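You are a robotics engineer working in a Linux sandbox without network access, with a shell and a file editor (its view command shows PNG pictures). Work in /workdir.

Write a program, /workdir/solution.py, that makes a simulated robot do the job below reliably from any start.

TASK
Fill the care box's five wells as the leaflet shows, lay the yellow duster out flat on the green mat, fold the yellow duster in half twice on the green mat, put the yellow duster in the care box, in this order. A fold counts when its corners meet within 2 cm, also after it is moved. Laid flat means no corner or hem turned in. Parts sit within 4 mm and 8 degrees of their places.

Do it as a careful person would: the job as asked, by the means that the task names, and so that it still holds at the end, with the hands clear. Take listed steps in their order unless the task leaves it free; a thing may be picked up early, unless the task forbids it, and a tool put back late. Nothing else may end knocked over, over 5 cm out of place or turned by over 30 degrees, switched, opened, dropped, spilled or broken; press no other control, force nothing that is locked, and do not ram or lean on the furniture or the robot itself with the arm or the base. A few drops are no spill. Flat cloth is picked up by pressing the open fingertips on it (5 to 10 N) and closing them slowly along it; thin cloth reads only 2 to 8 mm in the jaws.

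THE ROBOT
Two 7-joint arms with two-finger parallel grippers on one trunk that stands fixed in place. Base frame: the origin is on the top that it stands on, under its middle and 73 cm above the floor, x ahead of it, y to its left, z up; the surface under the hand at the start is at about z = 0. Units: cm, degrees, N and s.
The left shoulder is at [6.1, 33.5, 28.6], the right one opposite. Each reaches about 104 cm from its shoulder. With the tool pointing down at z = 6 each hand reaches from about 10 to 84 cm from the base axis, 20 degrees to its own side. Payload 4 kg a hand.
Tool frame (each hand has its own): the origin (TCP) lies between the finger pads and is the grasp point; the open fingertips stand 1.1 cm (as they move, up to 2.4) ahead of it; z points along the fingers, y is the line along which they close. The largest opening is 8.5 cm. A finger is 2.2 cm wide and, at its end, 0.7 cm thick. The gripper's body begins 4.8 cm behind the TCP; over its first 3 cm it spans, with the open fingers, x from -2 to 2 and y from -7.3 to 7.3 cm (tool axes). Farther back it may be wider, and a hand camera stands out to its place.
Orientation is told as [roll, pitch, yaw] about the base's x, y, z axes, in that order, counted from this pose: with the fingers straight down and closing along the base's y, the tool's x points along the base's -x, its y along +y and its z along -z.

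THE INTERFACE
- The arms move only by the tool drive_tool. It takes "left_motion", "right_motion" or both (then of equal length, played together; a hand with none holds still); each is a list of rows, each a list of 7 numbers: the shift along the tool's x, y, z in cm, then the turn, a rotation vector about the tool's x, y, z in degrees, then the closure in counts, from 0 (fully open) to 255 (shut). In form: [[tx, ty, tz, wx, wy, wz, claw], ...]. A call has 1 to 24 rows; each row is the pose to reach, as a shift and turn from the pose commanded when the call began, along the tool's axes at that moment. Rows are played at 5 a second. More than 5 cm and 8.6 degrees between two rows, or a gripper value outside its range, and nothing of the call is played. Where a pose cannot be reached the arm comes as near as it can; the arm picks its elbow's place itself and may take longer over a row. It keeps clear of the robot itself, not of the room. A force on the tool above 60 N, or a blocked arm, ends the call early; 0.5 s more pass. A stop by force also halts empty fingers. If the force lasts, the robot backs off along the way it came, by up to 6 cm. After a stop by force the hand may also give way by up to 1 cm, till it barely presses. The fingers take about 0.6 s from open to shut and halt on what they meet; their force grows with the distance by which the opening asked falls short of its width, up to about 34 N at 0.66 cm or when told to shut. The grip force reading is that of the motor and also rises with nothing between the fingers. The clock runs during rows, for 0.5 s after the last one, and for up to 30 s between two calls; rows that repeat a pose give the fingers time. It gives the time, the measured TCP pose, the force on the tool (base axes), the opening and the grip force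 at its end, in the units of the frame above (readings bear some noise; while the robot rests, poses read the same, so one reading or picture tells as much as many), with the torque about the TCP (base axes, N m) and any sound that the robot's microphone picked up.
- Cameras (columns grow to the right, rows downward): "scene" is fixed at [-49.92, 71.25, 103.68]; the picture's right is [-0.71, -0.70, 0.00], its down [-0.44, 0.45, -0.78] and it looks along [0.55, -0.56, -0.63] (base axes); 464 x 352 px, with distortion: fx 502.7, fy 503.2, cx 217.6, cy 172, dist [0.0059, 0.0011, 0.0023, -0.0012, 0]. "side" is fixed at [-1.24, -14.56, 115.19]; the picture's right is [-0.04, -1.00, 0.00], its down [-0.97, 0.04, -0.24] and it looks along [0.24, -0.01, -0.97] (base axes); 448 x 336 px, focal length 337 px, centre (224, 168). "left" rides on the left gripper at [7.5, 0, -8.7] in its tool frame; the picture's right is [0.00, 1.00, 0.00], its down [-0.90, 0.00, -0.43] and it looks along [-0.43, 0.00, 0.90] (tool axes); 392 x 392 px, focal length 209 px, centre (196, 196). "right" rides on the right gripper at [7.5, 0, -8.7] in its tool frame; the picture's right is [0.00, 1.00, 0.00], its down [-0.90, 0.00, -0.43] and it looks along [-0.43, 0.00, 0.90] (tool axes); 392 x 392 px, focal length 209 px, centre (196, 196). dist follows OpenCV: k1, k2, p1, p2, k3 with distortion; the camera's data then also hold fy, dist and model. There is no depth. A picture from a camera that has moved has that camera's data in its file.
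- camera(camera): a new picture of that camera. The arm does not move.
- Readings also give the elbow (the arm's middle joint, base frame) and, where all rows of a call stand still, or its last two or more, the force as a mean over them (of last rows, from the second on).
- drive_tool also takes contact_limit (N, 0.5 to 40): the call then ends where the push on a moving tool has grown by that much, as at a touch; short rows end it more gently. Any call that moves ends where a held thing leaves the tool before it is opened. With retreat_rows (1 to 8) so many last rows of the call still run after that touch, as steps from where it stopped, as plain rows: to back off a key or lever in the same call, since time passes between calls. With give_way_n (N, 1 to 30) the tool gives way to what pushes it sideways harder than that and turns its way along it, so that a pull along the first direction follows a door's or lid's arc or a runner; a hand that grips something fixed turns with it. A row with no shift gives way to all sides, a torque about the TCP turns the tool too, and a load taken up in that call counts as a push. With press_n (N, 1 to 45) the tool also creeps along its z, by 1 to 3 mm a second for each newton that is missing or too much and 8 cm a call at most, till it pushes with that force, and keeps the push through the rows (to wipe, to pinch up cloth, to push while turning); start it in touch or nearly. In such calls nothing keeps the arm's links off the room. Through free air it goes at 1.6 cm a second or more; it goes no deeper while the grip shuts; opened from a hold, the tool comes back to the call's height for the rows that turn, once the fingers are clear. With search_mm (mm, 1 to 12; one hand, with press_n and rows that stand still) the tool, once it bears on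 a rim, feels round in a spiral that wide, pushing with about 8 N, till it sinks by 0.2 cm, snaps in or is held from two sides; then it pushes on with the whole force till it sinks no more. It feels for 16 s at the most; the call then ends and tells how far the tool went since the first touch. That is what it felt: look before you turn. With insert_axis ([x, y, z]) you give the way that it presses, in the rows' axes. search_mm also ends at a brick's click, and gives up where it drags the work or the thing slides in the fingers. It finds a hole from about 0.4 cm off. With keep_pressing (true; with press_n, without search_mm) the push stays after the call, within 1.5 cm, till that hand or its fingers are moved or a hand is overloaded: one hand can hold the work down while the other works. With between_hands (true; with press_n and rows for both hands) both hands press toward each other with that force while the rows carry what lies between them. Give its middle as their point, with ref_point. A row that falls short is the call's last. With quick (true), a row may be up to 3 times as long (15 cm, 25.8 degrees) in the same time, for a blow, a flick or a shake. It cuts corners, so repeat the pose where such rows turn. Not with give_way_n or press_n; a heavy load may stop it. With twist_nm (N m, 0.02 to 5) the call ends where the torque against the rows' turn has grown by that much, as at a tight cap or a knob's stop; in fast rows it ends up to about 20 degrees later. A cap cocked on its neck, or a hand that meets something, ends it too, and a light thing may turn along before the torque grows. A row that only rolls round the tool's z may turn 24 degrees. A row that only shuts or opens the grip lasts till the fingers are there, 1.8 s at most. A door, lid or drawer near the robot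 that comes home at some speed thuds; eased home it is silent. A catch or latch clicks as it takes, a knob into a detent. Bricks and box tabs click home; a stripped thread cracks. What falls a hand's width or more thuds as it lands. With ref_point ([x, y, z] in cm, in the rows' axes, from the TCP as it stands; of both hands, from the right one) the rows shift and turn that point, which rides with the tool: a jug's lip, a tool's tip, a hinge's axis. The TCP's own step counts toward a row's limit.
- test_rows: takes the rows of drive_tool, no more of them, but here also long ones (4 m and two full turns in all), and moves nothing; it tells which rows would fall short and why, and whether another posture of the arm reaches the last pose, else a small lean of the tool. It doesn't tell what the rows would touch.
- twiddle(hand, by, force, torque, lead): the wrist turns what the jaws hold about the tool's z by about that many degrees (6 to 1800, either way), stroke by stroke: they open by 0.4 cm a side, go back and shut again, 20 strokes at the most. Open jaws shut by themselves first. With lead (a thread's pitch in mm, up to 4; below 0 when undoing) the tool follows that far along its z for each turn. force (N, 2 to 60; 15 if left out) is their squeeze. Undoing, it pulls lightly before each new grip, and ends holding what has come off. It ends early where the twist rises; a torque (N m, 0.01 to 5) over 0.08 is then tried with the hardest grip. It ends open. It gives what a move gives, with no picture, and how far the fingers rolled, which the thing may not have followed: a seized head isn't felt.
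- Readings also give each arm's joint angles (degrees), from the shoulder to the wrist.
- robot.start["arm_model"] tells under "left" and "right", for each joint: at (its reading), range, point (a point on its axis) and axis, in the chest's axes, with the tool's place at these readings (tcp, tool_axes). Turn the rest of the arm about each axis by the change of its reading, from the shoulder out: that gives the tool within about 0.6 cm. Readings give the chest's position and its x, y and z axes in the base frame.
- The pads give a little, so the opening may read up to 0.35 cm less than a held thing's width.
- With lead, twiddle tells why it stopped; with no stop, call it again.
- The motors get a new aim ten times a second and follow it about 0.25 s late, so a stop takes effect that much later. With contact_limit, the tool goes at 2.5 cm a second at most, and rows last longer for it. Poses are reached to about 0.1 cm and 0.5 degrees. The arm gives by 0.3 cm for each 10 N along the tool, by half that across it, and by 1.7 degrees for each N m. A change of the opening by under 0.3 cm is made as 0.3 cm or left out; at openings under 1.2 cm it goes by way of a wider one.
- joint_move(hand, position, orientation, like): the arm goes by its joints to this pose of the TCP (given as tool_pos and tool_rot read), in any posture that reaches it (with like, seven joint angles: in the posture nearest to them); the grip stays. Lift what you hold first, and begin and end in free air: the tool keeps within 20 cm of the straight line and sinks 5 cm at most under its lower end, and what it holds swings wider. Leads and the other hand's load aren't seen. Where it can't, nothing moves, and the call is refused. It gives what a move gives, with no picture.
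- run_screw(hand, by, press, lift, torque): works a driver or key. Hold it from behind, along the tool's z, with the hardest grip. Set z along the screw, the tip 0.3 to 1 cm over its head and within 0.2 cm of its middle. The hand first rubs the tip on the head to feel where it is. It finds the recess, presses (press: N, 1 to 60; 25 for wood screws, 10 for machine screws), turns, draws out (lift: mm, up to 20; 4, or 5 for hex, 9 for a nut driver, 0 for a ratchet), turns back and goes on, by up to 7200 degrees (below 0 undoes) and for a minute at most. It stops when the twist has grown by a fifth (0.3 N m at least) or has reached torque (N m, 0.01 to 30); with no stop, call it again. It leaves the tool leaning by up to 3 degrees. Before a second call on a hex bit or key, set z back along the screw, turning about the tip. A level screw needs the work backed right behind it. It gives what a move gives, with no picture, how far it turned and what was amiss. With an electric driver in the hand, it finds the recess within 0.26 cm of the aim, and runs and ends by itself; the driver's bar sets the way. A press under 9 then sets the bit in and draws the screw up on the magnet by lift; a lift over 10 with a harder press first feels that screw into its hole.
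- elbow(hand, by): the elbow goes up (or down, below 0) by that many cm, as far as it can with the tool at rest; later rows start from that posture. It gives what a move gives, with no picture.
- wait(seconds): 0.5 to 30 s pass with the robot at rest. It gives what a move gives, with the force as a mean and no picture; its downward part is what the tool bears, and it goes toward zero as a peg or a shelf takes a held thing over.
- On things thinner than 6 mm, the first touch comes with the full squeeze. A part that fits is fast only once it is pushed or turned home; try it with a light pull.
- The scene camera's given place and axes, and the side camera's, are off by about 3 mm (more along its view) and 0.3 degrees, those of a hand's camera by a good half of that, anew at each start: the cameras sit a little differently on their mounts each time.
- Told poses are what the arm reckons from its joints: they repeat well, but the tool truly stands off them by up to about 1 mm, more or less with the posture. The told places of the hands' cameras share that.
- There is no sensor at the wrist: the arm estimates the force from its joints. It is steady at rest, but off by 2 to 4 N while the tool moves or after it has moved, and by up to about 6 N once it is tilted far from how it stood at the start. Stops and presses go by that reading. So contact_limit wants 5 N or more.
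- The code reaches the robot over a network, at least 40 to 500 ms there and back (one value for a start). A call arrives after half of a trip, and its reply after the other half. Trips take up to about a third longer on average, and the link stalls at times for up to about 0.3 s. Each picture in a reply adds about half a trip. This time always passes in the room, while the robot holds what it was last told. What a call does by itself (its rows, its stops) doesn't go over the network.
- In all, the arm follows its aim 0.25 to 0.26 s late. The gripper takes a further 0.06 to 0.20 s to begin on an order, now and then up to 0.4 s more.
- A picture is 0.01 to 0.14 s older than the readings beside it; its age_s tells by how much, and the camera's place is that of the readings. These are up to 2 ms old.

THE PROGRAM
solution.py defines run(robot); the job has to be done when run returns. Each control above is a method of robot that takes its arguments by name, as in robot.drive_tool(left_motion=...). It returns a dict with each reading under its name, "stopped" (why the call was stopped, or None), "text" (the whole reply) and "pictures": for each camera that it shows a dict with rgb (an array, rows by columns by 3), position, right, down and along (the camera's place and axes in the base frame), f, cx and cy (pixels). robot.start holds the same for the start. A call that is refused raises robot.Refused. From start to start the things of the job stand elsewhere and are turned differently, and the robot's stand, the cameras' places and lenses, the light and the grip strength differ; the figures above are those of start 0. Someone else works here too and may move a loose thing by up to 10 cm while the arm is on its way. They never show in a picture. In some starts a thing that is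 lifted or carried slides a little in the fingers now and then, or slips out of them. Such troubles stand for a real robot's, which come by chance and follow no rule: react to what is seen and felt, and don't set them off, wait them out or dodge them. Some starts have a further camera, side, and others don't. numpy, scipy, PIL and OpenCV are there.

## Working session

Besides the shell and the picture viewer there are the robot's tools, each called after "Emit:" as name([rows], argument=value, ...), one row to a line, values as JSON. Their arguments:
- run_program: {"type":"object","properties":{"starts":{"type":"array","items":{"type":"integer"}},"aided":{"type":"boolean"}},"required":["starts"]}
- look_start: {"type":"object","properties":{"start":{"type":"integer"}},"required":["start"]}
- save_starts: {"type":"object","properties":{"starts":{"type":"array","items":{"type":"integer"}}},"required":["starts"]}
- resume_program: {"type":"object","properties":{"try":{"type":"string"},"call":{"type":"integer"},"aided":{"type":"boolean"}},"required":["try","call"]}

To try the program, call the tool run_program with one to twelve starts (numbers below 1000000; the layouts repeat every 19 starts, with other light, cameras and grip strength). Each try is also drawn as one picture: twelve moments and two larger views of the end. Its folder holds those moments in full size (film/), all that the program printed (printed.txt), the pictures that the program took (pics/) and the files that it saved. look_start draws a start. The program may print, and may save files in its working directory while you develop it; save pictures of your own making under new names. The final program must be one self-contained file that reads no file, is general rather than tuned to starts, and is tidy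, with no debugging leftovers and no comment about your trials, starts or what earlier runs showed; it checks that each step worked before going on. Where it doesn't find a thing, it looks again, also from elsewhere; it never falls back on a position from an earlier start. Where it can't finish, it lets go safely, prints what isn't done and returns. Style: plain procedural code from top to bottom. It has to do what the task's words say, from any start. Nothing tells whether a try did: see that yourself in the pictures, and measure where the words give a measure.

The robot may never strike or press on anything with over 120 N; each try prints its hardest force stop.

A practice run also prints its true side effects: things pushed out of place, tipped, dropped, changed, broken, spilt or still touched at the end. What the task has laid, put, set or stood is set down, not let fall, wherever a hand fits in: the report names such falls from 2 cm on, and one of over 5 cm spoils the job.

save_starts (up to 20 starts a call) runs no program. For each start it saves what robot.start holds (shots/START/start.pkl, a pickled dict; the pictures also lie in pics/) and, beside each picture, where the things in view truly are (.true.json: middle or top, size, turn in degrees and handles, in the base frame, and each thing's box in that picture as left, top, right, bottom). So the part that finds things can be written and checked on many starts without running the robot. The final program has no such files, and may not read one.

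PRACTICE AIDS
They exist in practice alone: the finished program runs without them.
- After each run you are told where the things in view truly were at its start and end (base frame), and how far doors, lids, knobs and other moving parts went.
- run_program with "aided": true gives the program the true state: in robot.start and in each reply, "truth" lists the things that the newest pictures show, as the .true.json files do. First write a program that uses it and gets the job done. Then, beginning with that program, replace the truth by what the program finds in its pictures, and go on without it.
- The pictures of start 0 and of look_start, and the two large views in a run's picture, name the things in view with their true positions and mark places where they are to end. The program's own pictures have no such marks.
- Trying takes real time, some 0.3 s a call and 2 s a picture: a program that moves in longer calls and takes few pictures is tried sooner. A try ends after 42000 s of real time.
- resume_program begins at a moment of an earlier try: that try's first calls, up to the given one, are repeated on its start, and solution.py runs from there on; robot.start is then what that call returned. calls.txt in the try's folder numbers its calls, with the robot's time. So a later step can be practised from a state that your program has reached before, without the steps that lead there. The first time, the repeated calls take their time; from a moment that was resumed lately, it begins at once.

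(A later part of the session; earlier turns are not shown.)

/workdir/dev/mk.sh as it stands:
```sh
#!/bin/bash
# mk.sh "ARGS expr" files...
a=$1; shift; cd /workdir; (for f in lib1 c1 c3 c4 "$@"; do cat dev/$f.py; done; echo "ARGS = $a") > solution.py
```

Emit:
run_program(starts=[0,1,2,6,10,11,12,13,14,15,16,17], aided=true)

```text
start 0: the program ran to its end; ended at 12 s after 9 calls; force stops 0; side effects: none; picture: runs/021_start0/film.png
truly, at the start (base frame, cm): oak oil bottle middle [14.6, -15.5, 5.3], turned 42.0 degrees; beeswax jar middle [5.4, -23.9, 2.4], turned 27.0 degrees; green touch-up pot middle [17.6, -32.7, 2.8], turned -34.0 degrees; blue touch-up pot middle [14.8, -26.2, 2.8], turned -96.0 degrees; cork block middle [22.6, -16.7, 3.5], turned 106.0 degrees; yellow duster middle [39.3, 41.0, 1.8], its own corners [[46.7, 43.2, 0.1], [38.9, 39.1, 1.3], [25.6, 41.4, 0.1], [42.0, 50.7, 0.1]], 30% lying open; green mat top [39.5, 8.5, 0.2], turned -90.0 degrees; care box top [44.1, -28.5, 0.8], turned -90.0 degrees; care leaflet middle [65.4, -34.0, 13.3], turned -90.0 degrees; care box middle [41.0, -28.5, 1.8], turned -90.0 degrees
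truly, at the end (base frame, cm): oak oil bottle middle [14.6, -15.5, 5.3], turned 42.0 degrees; beeswax jar middle [5.4, -23.9, 2.4], turned 27.0 degrees; green touch-up pot middle [17.6, -32.7, 2.8], turned -34.0 degrees; blue touch-up pot middle [14.8, -26.2, 2.8], turned -96.0 degrees; cork block middle [22.6, -16.7, 3.5], turned 106.0 degrees; yellow duster middle [39.3, 41.0, 1.8], its own corners [[46.7, 43.2, 0.1], [38.9, 39.1, 1.3], [25.6, 41.4, 0.1], [42.0, 50.7, 0.1]], 30% lying open; green mat top [39.5, 8.5, 0.2], turned -90.0 degrees; care box top [44.1, -28.5, 0.8], turned -90.0 degrees; care leaflet middle [65.4, -34.0, 13.3], turned -90.0 degrees; care box middle [41.0, -28.5, 1.8], turned -90.0 degrees; red supply lead middle [21.6, -66.9, 0.3]; red supply lead middle [30.3, -79.4, 0.3]
FAILED the leaflet cannot be read

start 1: the program ran to its end; ended at 9 s after 9 calls; force stops 0; side effects: none; picture: runs/021_start1/film.png
truly, at the start (base frame, cm): oak oil bottle middle [6.6, -23.9, 5.3], turned -45.0 degrees; beeswax jar middle [13.6, -23.2, 2.4], turned -16.0 degrees; green touch-up pot middle [10.3, -12.3, 2.8], turned -127.0 degrees; blue touch-up pot middle [21.2, -28.5, 2.8], turned -79.0 degrees; cork block middle [22.1, -17.3, 3.5], turned -139.0 degrees; yellow duster middle [32.5, 42.0, 1.8], its own corners [[41.5, 45.8, 0.1], [32.3, 39.0, 0.1], [19.2, 40.4, 0.1], [35.4, 51.7, 0.1]], 33% lying open; green mat top [39.5, 13.5, 0.2], turned -90.0 degrees; care box top [44.1, -23.5, 0.8], turned -90.0 degrees; care box middle [41.0, -23.5, 1.8], turned -90.0 degrees; care leaflet middle [65.4, -29.0, 13.3], turned -90.0 degrees
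truly, at the end (base frame, cm): oak oil bottle middle [6.6, -23.9, 5.3], turned -45.0 degrees; beeswax jar middle [13.6, -23.2, 2.4], turned -16.0 degrees; green touch-up pot middle [10.3, -12.3, 2.8], turned -127.0 degrees; blue touch-up pot middle [21.2, -28.5, 2.8], turned -79.0 degrees; cork block middle [22.1, -17.3, 3.5], turned -139.0 degrees; yellow duster middle [32.5, 42.0, 1.8], its own corners [[41.5, 45.8, 0.1], [32.3, 39.0, 0.1], [19.2, 40.4, 0.1], [35.4, 51.7, 0.1]], 33% lying open; green mat top [39.5, 13.5, 0.2], turned -90.0 degrees; care box top [44.1, -23.5, 0.8], turned -90.0 degrees; care leaflet middle [65.4, -29.0, 13.3], turned -90.0 degrees; care box middle [41.0, -23.5, 1.8], turned -90.0 degrees; red supply lead middle [21.5, -61.9, 0.3]; red supply lead middle [30.3, -74.4, 0.3]
FAILED the leaflet cannot be read

start 2: the program ran to its end; ended at 9 s after 9 calls; force stops 0; side effects: none; picture: runs/021_start2/film.png
truly, at the start (base frame, cm): oak oil bottle middle [4.2, -15.2, 5.3], turned 3.0 degrees; beeswax jar middle [20.5, -6.7, 2.4], turned -96.0 degrees; green touch-up pot middle [11.3, 6.7, 2.8], turned -121.0 degrees; blue touch-up pot middle [10.2, -4.6, 2.8], turned 34.0 degrees; cork block middle [19.7, -15.2, 3.5], turned -5.0 degrees; yellow duster middle [36.1, 59.7, 1.5], its own corners [[44.3, 60.2, 0.1], [35.4, 55.1, 0.1], [23.4, 60.8, 0.1], [39.6, 67.0, -4.5]], 32% lying open; green mat top [39.5, 23.5, 0.2], turned -90.0 degrees; care box top [44.1, -13.5, 0.8], turned -90.0 degrees; care box middle [41.0, -13.5, 1.8], turned -90.0 degrees; care leaflet middle [65.4, -19.0, 13.3], turned -90.0 degrees
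truly, at the end (base frame, cm): oak oil bottle middle [4.2, -15.2, 5.3], turned 3.0 degrees; beeswax jar middle [20.5, -6.7, 2.4], turned -96.0 degrees; green touch-up pot middle [11.3, 6.7, 2.8], turned -121.0 degrees; blue touch-up pot middle [10.2, -4.6, 2.8], turned 34.0 degrees; cork block middle [19.7, -15.2, 3.5], turned -5.0 degrees; yellow duster middle [36.1, 59.7, 1.5], its own corners [[44.3, 60.2, 0.1], [35.4, 55.1, 0.1], [23.4, 60.8, 0.1], [39.6, 67.0, -4.5]], 32% lying open; green mat top [39.5, 23.5, 0.2], turned -90.0 degrees; care box top [44.1, -13.5, 0.8], turned -90.0 degrees; care leaflet middle [65.4, -19.0, 13.3], turned -90.0 degrees; care box middle [41.0, -13.5, 1.8], turned -90.0 degrees; red supply lead middle [21.5, -51.9, 0.3]
FAILED the leaflet cannot be read

start 6: the program ran to its end; ended at 12 s after 9 calls; force stops 0; side effects: none; picture: runs/021_start6/film.png
truly, at the start (base frame, cm): oak oil bottle middle [22.8, -27.4, 5.3], turned -136.0 degrees; beeswax jar middle [5.6, -11.6, 2.4], turned 79.0 degrees; green touch-up pot middle [1.1, -20.2, 2.8], turned 138.0 degrees; blue touch-up pot middle [39.3, -42.7, 2.8], turned 47.0 degrees; cork block middle [9.5, 2.5, 3.5], turned -35.0 degrees; yellow duster middle [27.6, 51.5, 1.4], its own corners [[35.0, 56.0, 0.1], [27.0, 50.6, 0.4], [15.2, 47.2, 0.1], [29.0, 56.9, -5.9]], 30% lying open; green mat top [39.5, 13.5, 0.2], turned -90.0 degrees; care box top [44.1, -23.5, 0.8], turned -90.0 degrees; care box middle [41.0, -23.5, 1.8], turned -90.0 degrees; care leaflet middle [65.4, -29.0, 13.3], turned -90.0 degrees
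truly, at the end (base frame, cm): oak oil bottle middle [22.8, -27.4, 5.3], turned -136.0 degrees; beeswax jar middle [5.6, -11.6, 2.4], turned 79.0 degrees; green touch-up pot middle [1.1, -20.2, 2.8], turned 138.0 degrees; blue touch-up pot middle [39.3, -42.7, 2.8], turned 47.0 degrees; cork block middle [9.5, 2.5, 3.5], turned -35.0 degrees; yellow duster middle [27.6, 51.5, 1.4], its own corners [[35.0, 56.0, 0.1], [27.0, 50.6, 0.4], [15.2, 47.2, 0.1], [29.0, 56.9, -5.9]], 30% lying open; green mat top [39.5, 13.5, 0.2], turned -90.0 degrees; care box top [44.1, -23.5, 0.8], turned -90.0 degrees; care leaflet middle [65.4, -29.0, 13.3], turned -90.0 degrees; care box middle [41.0, -23.5, 1.8], turned -90.0 degrees
FAILED the leaflet cannot be read

start 10: the program ran to its end; ended at 8 s after 9 calls; force stops 0; side effects: none; picture: runs/021_start10/film.png
truly, at the start (base frame, cm): oak oil bottle middle [21.7, -25.6, 5.3], turned 153.0 degrees; beeswax jar middle [1.4, 11.4, 2.4], turned 41.0 degrees; green touch-up pot middle [10.1, 10.2, 2.8], turned 60.0 degrees; blue touch-up pot middle [6.2, -9.4, 2.8], turned -155.0 degrees; cork block middle [17.7, 5.9, 3.5], turned 155.0 degrees; yellow duster middle [37.9, 67.2, 1.8], its own corners [[43.8, 71.5, 0.1], [37.8, 66.5, 0.3], [25.7, 63.7, 0.1], [36.2, 77.9, -0.3]], 31% lying open; green mat top [39.5, 33.5, 0.2], turned -90.0 degrees; care box top [44.1, -3.5, 0.8], turned -90.0 degrees; care box middle [41.0, -3.5, 1.8], turned -90.0 degrees; care leaflet middle [65.4, -9.0, 13.3], turned -90.0 degrees
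truly, at the end (base frame, cm): oak oil bottle middle [21.7, -25.6, 5.3], turned 153.0 degrees; beeswax jar middle [1.4, 11.4, 2.4], turned 41.0 degrees; green touch-up pot middle [10.1, 10.2, 2.8], turned 60.0 degrees; blue touch-up pot middle [6.2, -9.4, 2.8], turned -155.0 degrees; cork block middle [17.7, 5.9, 3.5], turned 155.0 degrees; yellow duster middle [37.9, 67.2, 1.8], its own corners [[43.8, 71.5, 0.1], [37.8, 66.5, 0.3], [25.7, 63.7, 0.1], [36.2, 77.9, -0.3]], 31% lying open; green mat top [39.5, 33.5, 0.2], turned -90.0 degrees; care box top [44.1, -3.5, 0.8], turned -90.0 degrees; care leaflet middle [65.4, -9.0, 13.3], turned -90.0 degrees; care box middle [41.0, -3.5, 1.8], turned -90.0 degrees; red supply lead middle [21.5, -41.9, 0.3]
FAILED the leaflet cannot be read

start 11: the program ran to its end; ended at 7 s after 9 calls; force stops 0; side effects: none; picture: runs/021_start11/film.png
truly, at the start (base frame, cm): oak oil bottle middle [16.0, -5.3, 5.3], turned 88.0 degrees; beeswax jar middle [9.0, -7.3, 2.4], turned 81.0 degrees; green touch-up pot middle [15.5, -23.0, 2.8], turned 50.0 degrees; blue touch-up pot middle [4.2, 10.0, 2.8], turned -114.0 degrees; cork block middle [7.8, -17.2, 3.5], turned 1.0 degrees; yellow duster middle [21.0, 59.2, 1.7], its own corners [[29.1, 60.4, 0.1], [20.1, 58.9, 0.1], [8.2, 60.8, 0.1], [24.6, 69.7, 0.1]], 31% lying open; green mat top [34.5, 28.5, 0.2], turned -90.0 degrees; care box top [39.1, -8.5, 0.8], turned -90.0 degrees; care box middle [36.0, -8.5, 1.8], turned -90.0 degrees; care leaflet middle [60.4, -14.0, 13.3], turned -90.0 degrees
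truly, at the end (base frame, cm): oak oil bottle middle [16.0, -5.3, 5.3], turned 88.0 degrees; beeswax jar middle [9.0, -7.3, 2.4], turned 81.0 degrees; green touch-up pot middle [15.5, -23.0, 2.8], turned 50.0 degrees; blue touch-up pot middle [4.2, 10.0, 2.8], turned -114.0 degrees; cork block middle [7.8, -17.2, 3.5], turned 1.0 degrees; yellow duster middle [21.0, 59.2, 1.7], its own corners [[29.1, 60.4, 0.1], [20.1, 58.9, 0.1], [8.2, 60.8, 0.1], [24.6, 69.7, 0.1]], 31% lying open; green mat top [34.5, 28.5, 0.2], turned -90.0 degrees; care box top [39.1, -8.5, 0.8], turned -90.0 degrees; care leaflet middle [60.4, -14.0, 13.3], turned -90.0 degrees; care box middle [36.0, -8.5, 1.8], turned -90.0 degrees; red supply lead middle [16.5, -46.9, 0.3]
FAILED the leaflet cannot be read

start 12: the program ran to its end; ended at 187 s after 117 calls; force stops 0; side effects: none; picture: runs/021_start12/film.png
truly, at the start (base frame, cm): oak oil bottle middle [14.4, -23.6, 5.3], turned 76.0 degrees; beeswax jar middle [20.8, -3.0, 2.4], turned 146.0 degrees; green touch-up pot middle [7.4, 13.9, 2.8], turned -128.0 degrees; blue touch-up pot middle [7.0, -7.4, 2.8], turned -159.0 degrees; cork block middle [14.4, -11.4, 3.5], turned -142.0 degrees; yellow duster middle [37.2, 61.8, 1.8], its own corners [[45.1, 65.4, 0.1], [36.6, 61.1, 0.1], [23.2, 60.0, 0.1], [39.8, 70.2, 0.1]], 29% lying open; green mat top [39.5, 33.5, 0.2], turned -90.0 degrees; care box top [44.1, -3.5, 0.8], turned -90.0 degrees; care box middle [41.0, -3.5, 1.8], turned -90.0 degrees; care leaflet middle [65.4, -9.0, 13.3], turned -90.0 degrees
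truly, at the end (base frame, cm): oak oil bottle middle [30.9, 5.7, 6.1], turned -72.0 degrees; beeswax jar middle [31.1, 0.6, 3.2], turned 101.0 degrees; green touch-up pot middle [30.8, -4.6, 3.6], turned -132.0 degrees; blue touch-up pot middle [30.8, -9.1, 3.6], turned -127.0 degrees; cork block middle [30.9, -13.3, 4.3], turned -90.0 degrees; yellow duster middle [37.2, 61.8, 1.8], its own corners [[45.1, 65.4, 0.1], [36.6, 61.1, 0.1], [23.2, 60.0, 0.1], [39.8, 70.2, 0.1]], 29% lying open; green mat top [39.5, 33.5, 0.2], turned -90.0 degrees; care box top [44.1, -3.5, 0.8], turned -90.0 degrees; care box middle [41.0, -3.5, 1.8], turned -90.0 degrees; care leaflet middle [65.4, -9.0, 13.3], turned -90.0 degrees

start 13: the program ran to its end; ended at 8 s after 9 calls; force stops 0; side effects: none; picture: runs/021_start13/film.png
truly, at the start (base frame, cm): oak oil bottle middle [35.3, -44.0, 5.3], turned -168.0 degrees; beeswax jar middle [4.9, -15.7, 2.4], turned -130.0 degrees; green touch-up pot middle [17.3, -11.8, 2.8], turned 87.0 degrees; blue touch-up pot middle [0.1, -23.7, 2.8], turned 130.0 degrees; cork block middle [17.7, -23.7, 3.5], turned 18.0 degrees; yellow duster middle [29.3, 51.0, 1.7], its own corners [[36.3, 57.5, 0.1], [29.7, 48.1, 0.1], [17.6, 46.9, 0.1], [28.9, 61.1, 0.1]], 31% lying open; green mat top [34.5, 18.5, 0.2], turned -90.0 degrees; care box top [39.1, -18.5, 0.8], turned -90.0 degrees; care leaflet middle [60.4, -24.0, 13.3], turned -90.0 degrees; care box middle [36.0, -18.5, 1.8], turned -90.0 degrees
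truly, at the end (base frame, cm): oak oil bottle middle [35.3, -44.0, 5.3], turned -168.0 degrees; beeswax jar middle [4.9, -15.7, 2.4], turned -130.0 degrees; green touch-up pot middle [17.3, -11.8, 2.8], turned 87.0 degrees; blue touch-up pot middle [0.1, -23.7, 2.8], turned 130.0 degrees; cork block middle [17.7, -23.7, 3.5], turned 18.0 degrees; yellow duster middle [29.3, 51.0, 1.7], its own corners [[36.3, 57.5, 0.1], [29.7, 48.1, 0.1], [17.6, 46.9, 0.1], [28.9, 61.1, 0.1]], 31% lying open; green mat top [34.5, 18.5, 0.2], turned -90.0 degrees; care box top [39.1, -18.5, 0.8], turned -90.0 degrees; care leaflet middle [60.4, -24.0, 13.3], turned -90.0 degrees; care box middle [36.0, -18.5, 1.8], turned -90.0 degrees; red supply lead middle [16.5, -56.9, 0.3]
FAILED the leaflet cannot be read

start 14: the program ran to its end; ended at 8 s after 9 calls; force stops 0; side effects: none; picture: runs/021_start14/film.png
truly, at the start (base frame, cm): oak oil bottle middle [12.6, 6.4, 5.3], turned -121.0 degrees; beeswax jar middle [14.8, -5.8, 2.4], turned -123.0 degrees; green touch-up pot middle [19.1, 4.5, 2.8], turned 4.0 degrees; blue touch-up pot middle [29.9, -23.8, 2.8], turned 30.0 degrees; cork block middle [3.4, -11.9, 3.5], turned 131.0 degrees; yellow duster middle [28.9, 66.1, 1.8], its own corners [[37.5, 70.1, 0.1], [31.5, 62.0, 0.1], [17.4, 65.9, 0.1], [32.8, 75.5, 0.4]], 32% lying open; green mat top [39.5, 33.5, 0.2], turned -90.0 degrees; care box top [44.1, -3.5, 0.8], turned -90.0 degrees; care box middle [41.0, -3.5, 1.8], turned -90.0 degrees; care leaflet middle [65.4, -9.0, 13.3], turned -90.0 degrees
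truly, at the end (base frame, cm): oak oil bottle middle [12.6, 6.4, 5.3], turned -121.0 degrees; beeswax jar middle [14.8, -5.8, 2.4], turned -123.0 degrees; green touch-up pot middle [19.1, 4.5, 2.8], turned 4.0 degrees; blue touch-up pot middle [29.9, -23.8, 2.8], turned 30.0 degrees; cork block middle [3.4, -11.9, 3.5], turned 131.0 degrees; yellow duster middle [28.9, 66.1, 1.8], its own corners [[37.5, 70.1, 0.1], [31.5, 62.0, 0.1], [17.4, 65.9, 0.1], [32.8, 75.5, 0.4]], 32% lying open; green mat top [39.5, 33.5, 0.2], turned -90.0 degrees; care box top [44.1, -3.5, 0.8], turned -90.0 degrees; care leaflet middle [65.4, -9.0, 13.3], turned -90.0 degrees; care box middle [41.0, -3.5, 1.8], turned -90.0 degrees; red supply lead middle [21.5, -41.9, 0.3]; red supply lead middle [30.2, -54.4, 0.3]
FAILED the leaflet cannot be read

start 15: the program ran to its end; ended at 7 s after 9 calls; force stops 0; side effects: none; picture: runs/021_start15/film.png
truly, at the start (base frame, cm): oak oil bottle middle [33.7, -38.8, 5.3], turned 158.0 degrees; beeswax jar middle [20.3, -3.8, 2.4], turned 140.0 degrees; green touch-up pot middle [13.4, 12.3, 2.8], turned 133.0 degrees; blue touch-up pot middle [19.9, -28.2, 2.8], turned -1.0 degrees; cork block middle [6.0, 7.6, 3.5], turned 9.0 degrees; yellow duster middle [28.3, 57.9, 1.7], its own corners [[37.9, 57.7, 0.1], [27.7, 54.1, 0.5], [15.9, 63.0, 0.1], [36.1, 65.1, 0.1]], 33% lying open; green mat top [39.5, 23.5, 0.2], turned -90.0 degrees; care box top [44.1, -13.5, 0.8], turned -90.0 degrees; care box middle [41.0, -13.5, 1.8], turned -90.0 degrees; care leaflet middle [65.4, -19.0, 13.3], turned -90.0 degrees
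truly, at the end (base frame, cm): oak oil bottle middle [33.7, -38.8, 5.3], turned 158.0 degrees; beeswax jar middle [20.3, -3.8, 2.4], turned 140.0 degrees; green touch-up pot middle [13.4, 12.3, 2.8], turned 133.0 degrees; blue touch-up pot middle [19.9, -28.2, 2.8], turned -1.0 degrees; cork block middle [6.0, 7.6, 3.5], turned 9.0 degrees; yellow duster middle [28.3, 57.9, 1.7], its own corners [[37.9, 57.7, 0.1], [27.7, 54.1, 0.5], [15.9, 63.0, 0.1], [36.1, 65.1, 0.1]], 33% lying open; green mat top [39.5, 23.5, 0.2], turned -90.0 degrees; care box top [44.1, -13.5, 0.8], turned -90.0 degrees; care leaflet middle [65.4, -19.0, 13.3], turned -90.0 degrees; care box middle [41.0, -13.5, 1.8], turned -90.0 degrees; red supply lead middle [21.5, -51.9, 0.3]; red supply lead middle [30.2, -64.4, 0.3]
FAILED the leaflet cannot be read

start 16: the program ran to its end; ended at 228 s after 153 calls; force stops 0; side effects: none; picture: runs/021_start16/film.png
truly, at the start (base frame, cm): oak oil bottle middle [23.2, -9.2, 5.3], turned -17.0 degrees; beeswax jar middle [2.2, -15.4, 2.4], turned -58.0 degrees; green touch-up pot middle [8.7, 16.0, 2.8], turned 105.0 degrees; blue touch-up pot middle [29.1, -38.6, 2.8], turned -22.0 degrees; cork block middle [18.8, -17.6, 3.5], turned 98.0 degrees; yellow duster middle [29.9, 54.4, 2.0], its own corners [[37.3, 57.9, 0.1], [29.4, 54.6, 0.8], [18.2, 54.1, 0.1], [33.0, 62.6, 0.1]], 29% lying open; green mat top [39.5, 23.5, 0.2], turned -90.0 degrees; care box top [44.1, -13.5, 0.8], turned -90.0 degrees; care box middle [41.0, -13.5, 1.8], turned -90.0 degrees; care leaflet middle [65.4, -19.0, 13.3], turned -90.0 degrees
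truly, at the end (base frame, cm): oak oil bottle middle [30.8, -4.4, 6.1], turned 13.0 degrees; beeswax jar middle [30.7, -9.4, 3.2], turned 19.0 degrees; green touch-up pot middle [30.7, -14.7, 3.6], turned 132.0 degrees; blue touch-up pot middle [30.8, -19.2, 3.6], turned 53.0 degrees; cork block middle [30.9, -23.3, 4.3], turned 90.0 degrees; yellow duster middle [29.9, 54.4, 2.0], its own corners [[37.3, 57.9, 0.1], [29.4, 54.6, 0.8], [18.2, 54.1, 0.1], [33.0, 62.6, 0.1]], 29% lying open; green mat top [39.5, 23.5, 0.2], turned -90.0 degrees; care box top [44.0, -13.5, 0.8], turned -90.0 degrees; care box middle [40.9, -13.5, 1.8], turned -90.0 degrees; care leaflet middle [65.4, -19.0, 13.3], turned -90.0 degrees

start 17: the program ran to its end; ended at 9 s after 9 calls; force stops 0; side effects: none; picture: runs/021_start17/film.png
truly, at the start (base frame, cm): oak oil bottle middle [7.0, -8.1, 5.3], turned 6.0 degrees; beeswax jar middle [22.0, -36.8, 2.4], turned -178.0 degrees; green touch-up pot middle [0.6, -24.5, 2.8], turned -6.0 degrees; blue touch-up pot middle [11.0, 6.1, 2.8], turned 116.0 degrees; cork block middle [18.5, -16.0, 3.5], turned -6.0 degrees; yellow duster middle [31.4, 52.7, 1.6], its own corners [[38.8, 55.0, 0.1], [31.0, 49.7, 0.1], [16.8, 51.7, 0.1], [34.5, 62.8, -0.2]], 31% lying open; green mat top [39.5, 18.5, 0.2], turned -90.0 degrees; care box top [44.1, -18.5, 0.8], turned -90.0 degrees; care box middle [41.0, -18.5, 1.8], turned -90.0 degrees; care leaflet middle [65.4, -24.0, 13.3], turned -90.0 degrees
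truly, at the end (base frame, cm): oak oil bottle middle [7.0, -8.1, 5.3], turned 6.0 degrees; beeswax jar middle [22.0, -36.8, 2.4], turned -178.0 degrees; green touch-up pot middle [0.6, -24.5, 2.8], turned -6.0 degrees; blue touch-up pot middle [11.0, 6.1, 2.8], turned 116.0 degrees; cork block middle [18.5, -16.0, 3.5], turned -6.0 degrees; yellow duster middle [31.4, 52.7, 1.6], its own corners [[38.8, 55.0, 0.1], [31.0, 49.7, 0.1], [16.8, 51.7, 0.1], [34.5, 62.8, -0.2]], 31% lying open; green mat top [39.5, 18.5, 0.2], turned -90.0 degrees; care box top [44.1, -18.5, 0.8], turned -90.0 degrees; care leaflet middle [65.4, -24.0, 13.3], turned -90.0 degrees; care box middle [41.0, -18.5, 1.8], turned -90.0 degrees; red supply lead middle [21.5, -56.9, 0.3]; red supply lead middle [30.2, -69.4, 0.3]
FAILED the leaflet cannot be read
```

```bash
cd /workdir; ls; ls s dev; wc -l s/*.py; cat mk.sh
```

```text
__pycache__
dev
mk.sh
pics
runs
s
s_old
shots
solution.py
start0
v
dev:
c1.py
c2.py
c3.py
c4.py
c5.py
crop.py
data.py
e1.py
e10.py
e11.py
e12.py
e13.py
e2.py
e3.py
e4.py
e5.py
e6.py
e7.py
e8.py
e9.py
fv.py
kin.py
lib0.py
lib1.py
mk.sh
mock.py
mock2.py
mont.py
pm.py
stats.pkl
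stats.py
stats2.py
t1.py
t2.py
t3.py
t4.py

s:
debug.py
models.py
motion.py
parts.py
places.py
vision.py
x1.py
x2.py
   29 s/debug.py
  168 s/models.py
  292 s/motion.py
  470 s/parts.py
  109 s/places.py
   83 s/vision.py
   88 s/x1.py
    7 s/x2.py
 1246 total
#!/bin/bash
cd /workdir; (cat s/motion.py s/debug.py; for f in "$@"; do cat s/$f.py; done) > solution.py
```

```bash
cd /workdir; cat s/motion.py s/debug.py
```

```text
"""Fills the care box's wells, spreads the duster, folds it twice and puts it in the box."""
import cv2
import numpy as np
from scipy import ndimage, spatial
from scipy.spatial.transform import Rotation as Rot

UP = np.array([0.0, 0.0, 1.0])
HANDS = ('left', 'right')
SHOULDER = {'left': np.array([6.0, 33.0, 28.6]), 'right': np.array([6.0, -33.0, 28.6])}
UPPER_ARM, FOREARM, WRIST = 42.1, 31.4, 30.95
TIP = 2.35                                  # fingertips ahead of the TCP, jaws half shut or less
EYE = np.array([7.5, 0.0, -8.7])            # hand camera in the tool frame
ZERO_POSE = np.diag([-1.0, 1.0, -1.0])
SHUT = 255

S = {}                                      # robot, newest readings, commanded poses, things found


class Failed(Exception):
    """A step could not be done."""


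# ---------------------------------------------------------------- geometry

def unit(v):
    return np.asarray(v, float) / np.linalg.norm(v)


def wrap(angle):
    return (angle + 180) % 360 - 180


def heading(v):
    return float(np.degrees(np.arctan2(v[1], v[0])))


def way(angle):
    return np.array([np.cos(np.radians(angle)), np.sin(np.radians(angle)), 0.0])


def at(p, z):
    return np.array([p[0], p[1], z], float)


def dist(a, b):
    return float(np.hypot(a[0] - b[0], a[1] - b[1]))


def turn(axis, angle):
    return Rot.from_rotvec(unit(axis) * angle, degrees=True).as_matrix()


def downward(yaw, tilt=0):
    """Tool axes with the camera on the side yaw, the fingers tilted toward that side about their closing line."""
    c, s = np.cos(np.radians(tilt)), np.sin(np.radians(tilt))
    return np.stack([c * way(yaw) + s * UP, way(yaw - 90), s * way(yaw) - c * UP], axis=1)


def lean_and_yaw(R):
    axis = np.cross(-UP, R[:, 2])
    size = np.linalg.norm(axis)
    lean = axis / size * np.arctan2(size, -R[2, 2]) if size > 1e-9 else axis
    return lean, heading(Rot.from_rotvec(-lean).apply(R[:, 0]))


def ring(centre, radius, z, count=16):
    a = np.linspace(0, 2 * np.pi, count, endpoint=False)
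    return np.stack([centre[0] + radius * np.cos(a), centre[1] + radius * np.sin(a), np.full(count, float(z))], axis=1)


def frame(centre, yaw, length, width, z, step=1.0):
    """Points along the sides of a level rectangle, counterclockwise."""
    corners = [at(centre, z) + u * length / 2 * way(yaw) + v * width / 2 * way(yaw + 90)
               for u, v in ((1, 1), (-1, 1), (-1, -1), (1, -1), (1, 1))]
    return np.vstack([np.linspace(a, b, int(np.ceil(dist(a, b) / step)), endpoint=False)
                      for a, b in zip(corners, corners[1:])])


# ---------------------------------------------------------------- the arms

def posture(hand, p, R):
    """Elbow-up joint angles for a pose, and the distance from shoulder to wrist."""
    w = p - WRIST * R[:, 2] - SHOULDER[hand]
    span = np.linalg.norm(w)
    a, b, d = UPPER_ARM, FOREARM, np.clip(span, 12, UPPER_ARM + FOREARM - 0.01)
    q1 = np.arctan2(w[1], w[0])
    q2 = np.arccos(w[2] / span) - np.arccos((a * a + d * d - b * b) / (2 * a * d))
    q4 = np.pi - np.arccos((a * a + b * b - d * d) / (2 * a * b))
    M = (turn(UP, np.degrees(q1)) @ turn([0, 1, 0], np.degrees(q2 + q4))).T @ R * [-1, -1, 1]
    q5, q6, q7 = np.arctan2(M[1, 2], M[0, 2]), np.arccos(np.clip(M[2, 2], -1, 1)), np.arctan2(M[2, 1], -M[2, 0])
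    s = 1 if hand == 'left' else -1
    return np.degrees([-s * q1, q2, 0, q4, s * q5, q6, s * q7]), span


def slack(hand, p, R):
    """How far inside its comfortable range the arm is at a pose, in cm; below 0 when outside."""
    q, span = posture(hand, p, R)
    return min(span - 27.5, 70.5 - span, (105 - q[5]) / 3, (166 - abs(q[6])) / 8, (150 - abs(q[4])) / 8)


def reading(hand, name):
    return S['last'][hand + '_' + name]


def measured(hand):
    R = Rot.from_euler('xyz', reading(hand, 'tool_rot'), degrees=True).as_matrix() @ ZERO_POSE
    return np.array(reading(hand, 'tool_pos'), float), R


def claw(gap):
    return float(np.interp(gap, [0, 4.17, 5.24, 8.52], [229, 126.5, 100, 0]))


def begin(robot):
    S.update(robot=robot, last=robot.start)
    if 'clock' not in robot.start: S['last'] = robot.wait(seconds=0.5)  #D
    S['aim'] = {hand: measured(hand) for hand in HANDS}
    S['claw'] = {hand: claw(reading(hand, 'finger_gap')) for hand in HANDS}


def rows_for(hand, path):
    p0, R0 = S['aim'][hand]
    return [[*map(float, R0.T @ (p - p0)), *map(float, Rot.from_matrix(R0.T @ R).as_rotvec(degrees=True)), float(c)]
            for p, R, c in path]


def play(paths, **options):
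    """Plays rows, given for each hand as (position, axes, closure). Returns whether all were reached."""
    count = max(len(path) for path in paths.values())
    for k in range(0, count, 24):
        part = {hand: (path + path[-1:] * (count - len(path)))[k:k + 24] for hand, path in paths.items()}
        reply = S['last'] = S['robot'].drive_tool(**{h + '_motion': rows_for(h, part[h]) for h in part}, **options)
        S['calls'] += 1  #D
        short = bool(reply['stopped']) or 'short' in reply['text']
        if short: log('SHORT', [(h, part[h][-1][0], measured(h)[0]) for h in part], said(reply))  #D
        for hand, path in part.items():
            p, R, S['claw'][hand] = path[-1]
            here, axes = measured(hand)
            if 'press_n' in options and not reply['stopped']:
                p, R = here + 0.03 * options['press_n'] * axes[:, 2], axes
            elif short:
                p, R = here, axes
            elif np.linalg.norm(here - p) > 1: log('LAG', hand, p, here, said(reply))  #D
            S['aim'][hand] = (p, R)
        if short:
            return False
    return True


def move(ways, step=4.5, hold=0, **options):
    """Moves the hands together through waypoints (position, axes[, closure])."""
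    count = max(len(w) for w in ways.values())
    points = {hand: [(*S['aim'][hand], S['claw'][hand])] for hand in ways}
    for hand, w in ways.items():
        for goal in w + w[-1:] * (count - len(w)):
            points[hand].append((goal[0], goal[1], goal[2] if len(goal) > 2 else points[hand][-1][2]))
    spins = {h: [Rot.from_matrix(a[1].T @ b[1]).as_rotvec() for a, b in zip(P, P[1:])] for h, P in points.items()}
    costs = [max(max(np.linalg.norm(P[i + 1][0] - P[i][0]) / step, np.degrees(np.linalg.norm(spins[h][i])) / 8, 1e-3)
                 for h, P in points.items()) for i in range(count)]
    ends = np.concatenate([[0], np.cumsum(costs)])
    paths = {hand: [] for hand in ways}
    for t in np.linspace(0, ends[-1], int(np.ceil(ends[-1])) + 1)[1:]:
        i = min(np.searchsorted(ends, t) - 1, count - 1)
        f = (t - ends[i]) / costs[i]
        for hand, P in points.items():
            R = P[i][1] @ Rot.from_rotvec(spins[hand][i] * f).as_matrix()
            paths[hand].append((P[i][0] + f * (P[i + 1][0] - P[i][0]), R, P[i + 1][2]))
    return play({hand: path + path[-1:] * hold for hand, path in paths.items()}, **options)


def stay(hands, closures, rises=None, **options):
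    """Works the jaws on the spot, or straight above it."""
    rises = [0] * len(closures) if rises is None else rises
    return play({h: [(S['aim'][h][0] + z * UP, S['aim'][h][1], c) for c, z in zip(closures, rises)] for h in hands},
                **options)


def settle(hand, pose, step=2.5):
    """Brings a hand to rest at a pose, as exactly as its readings tell."""
    for _ in range(3):
        move({hand: [pose]}, step=step, hold=2)
        S['aim'][hand] = measured(hand)
        if np.linalg.norm(S['aim'][hand][0] - pose[0]) < 0.06:
            break


def reachable(hand, poses):
    S['calls'] += 1  #D
    try:
        text = S['robot'].test_rows(**{hand + '_motion': rows_for(hand, [(*pose[:2], 0) for pose in poses])})['text']
    except S['robot'].Refused as e:
        log('TEST REFUSED', e)  #D
        return False
    if 'short' in text: log('TEST', text[:260])  #D
    return 'short' not in text


def route(hand, start, goal, bow=0, count=8):
    """Waypoints on which the wrist swings round the shoulder and the last joint keeps off its stop, bowed sideways."""
    ends = []
    for p, R in (start, goal):
        w = p - WRIST * R[:, 2] - SHOULDER[hand]
        lean, yaw = lean_and_yaw(R)
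        ends.append([np.hypot(w[0], w[1]), heading(w), p[2], wrap(yaw - heading(w)), *turn(UP, -heading(w)) @ lean])
    poses = []
    for k, (radius, bearing, z, yaw, *lean) in enumerate(np.linspace(*ends, count + 1)[1:], 1):
        R = turn(UP, bearing) @ Rot.from_rotvec(lean).as_matrix() @ downward(yaw)
        aside = bow * np.sin(np.pi * k / count) * way(heading(goal[0] - start[0]) + 90)
        poses.append((at(SHOULDER[hand] + radius * way(bearing) + WRIST * R[:, 2] + aside, z), R))
    return poses


def raised(pose, z):
    return at(pose[0], max(pose[0][2], z)), pose[1]


def repose(hand, pose):
    """Goes to a pose by the joints, ending elbow-up. Returns whether the arm did."""
    p, R = pose
    angles = Rot.from_matrix(R @ ZERO_POSE).as_euler('xyz', degrees=True)
    try:
        S['last'] = S['robot'].joint_move(hand=hand, position=p.tolist(), orientation=angles.tolist(),
                                          like=posture(hand, p, R)[0].tolist())
    except S['robot'].Refused as e:
        log('REFUSED', hand, p, e)  #D
        return False
    S['calls'] += 1  #D
    S['last'] = S['robot'].wait(seconds=0.5)
    S['calls'] += 1  #D
    S['aim'][hand] = measured(hand)
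    return np.linalg.norm(S['aim'][hand][0] - p) < 1.5


def askew(hand):
    """How far the joints have wandered from the elbow-up posture, in degrees."""
    return np.abs(posture(hand, *measured(hand))[0] - reading(hand, 'joint angles')).max()


def free_way(hand, goal, height=16):
    """Waypoints to a pose through free air, no lower than height on the way; None if the arm has no such way."""
    start = raised(S['aim'][hand], height)
    for bow in (0, 12, -12, 24, -24):
        path = route(hand, start, raised(goal, height), bow)
        if max(p[0] for p, R in path) < max(start[0][0], goal[0][0], S['box'][0][0]) + 2:
            if reachable(hand, [start] + path + [goal]):
                return [start] + path + [goal]
    return None


def travel(hand, goal, height=16):
    """Takes an empty hand to a pose, opening it on the way. Returns whether it got there."""
    path = free_way(hand, goal, height)
    if path and move({hand: path[:1] + [(*pose, 0) for pose in path[1:]]}):
        return True
    move({hand: [raised(S['aim'][hand], 26)]})
    stay([hand], [0])
    return repose(hand, raised(goal, 26)) and move({hand: [goal]})


def park(hand):
    """Takes a hand out of the other one's way, and brings its arm back to the elbow-up posture."""
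    p, yaw = ([36, 52, 30], 25) if hand == 'left' else ([24, -70, 32], -60)
    pose = np.array(p, float), downward(yaw)
    if np.linalg.norm(S['aim'][hand][0] - p) > 3:
        travel(hand, pose)
    if askew(hand) > 60:
        show(hand, 'ASKEW')  #D
        repose(hand, pose)


def other(hand):
    return HANDS[hand == 'left']


def eye_pose(hand, eye, yaw, tilt=0):
    """The pose that puts a hand's camera at eye, or as near below it as the arm reaches."""
    for drop in range(0, 30, 2):
        for more in (0, 6, 12, 18, 24):
            R = downward(yaw, tilt + more)
            z = eye[2] - drop
            p = at(eye, z) - way(yaw) * z * np.tan(np.radians(more)) - R @ EYE
            if slack(hand, p, R) >= 0:
                return p, R
    return None


def picture(hand, tag=None):
    reply = S['robot'].camera(camera=hand)
    keep(reply, hand, tag)  #D
    return study(reply['pictures'][hand], measured(hand), reading(hand, 'finger_gap'))


import pickle, time
np.set_printoptions(precision=2, suppress=True, linewidth=200)
T0 = time.time(); S.update(calls=0, n=0, truth={})
def log(*a):
    with open('log.txt', 'a') as f:
        print('[%5.1f|%4.0f|%d]' % (S['last']['clock'], time.time() - T0, S['calls']), *a, file=f)
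def said(r):
    return [l for l in r['text'].split('\n') if not l.startswith(('left_', 'right_', 'chest', 'clock', 'truth'))]
def keep(r, cam, tag):
    S['calls'] += 1; S['n'] += 1
    for t in r.get('truth') or []: S['truth'][t['name'] + (' top' if 'top' in t else '')] = t
    pickle.dump({'pic': r['pictures'][cam], 'truth': r.get('truth'), 'read': {k: v for k, v in S['last'].items() if k not in ('pictures', 'truth', 'text')}}, open('p%02d_%s.pkl' % (S['n'], tag or cam), 'wb'))
def show(h, tag=''):
    r = S['last']
    log(tag, h, r[h + '_tool_pos'], 'F', r[h + '_wrist_force'], 'gap', r[h + '_finger_gap'], 'gf', r[h + '_grip_force'], 'q', np.round(r[h + '_joint angles']).astype(int))
def shows(hands, tag=''):
    for h in hands: show(h, tag)
def true(name):
    for t in S['last'].get('truth') or []: S['truth'][t['name'] + (' top' if 'top' in t else '')] = t
    return S['truth'].get(name)
def du(tag=''):
    t = true('yellow duster')
    if t: log(tag, 'duster', t['own_corners'], t['top_z'], t['lies_open'])
NAMES = {'jar': 'beeswax jar', 'bottle': 'oak oil bottle', 'green pot': 'green touch-up pot', 'blue pot': 'blue touch-up pot', 'cork': 'cork block'}
def told(name):
    t = true(NAMES[name])
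    log('found', name, S['parts'][name], t and (t['centre'], t['yaw'], t['tilt']), np.round(S['fit'][:2], 2))
```

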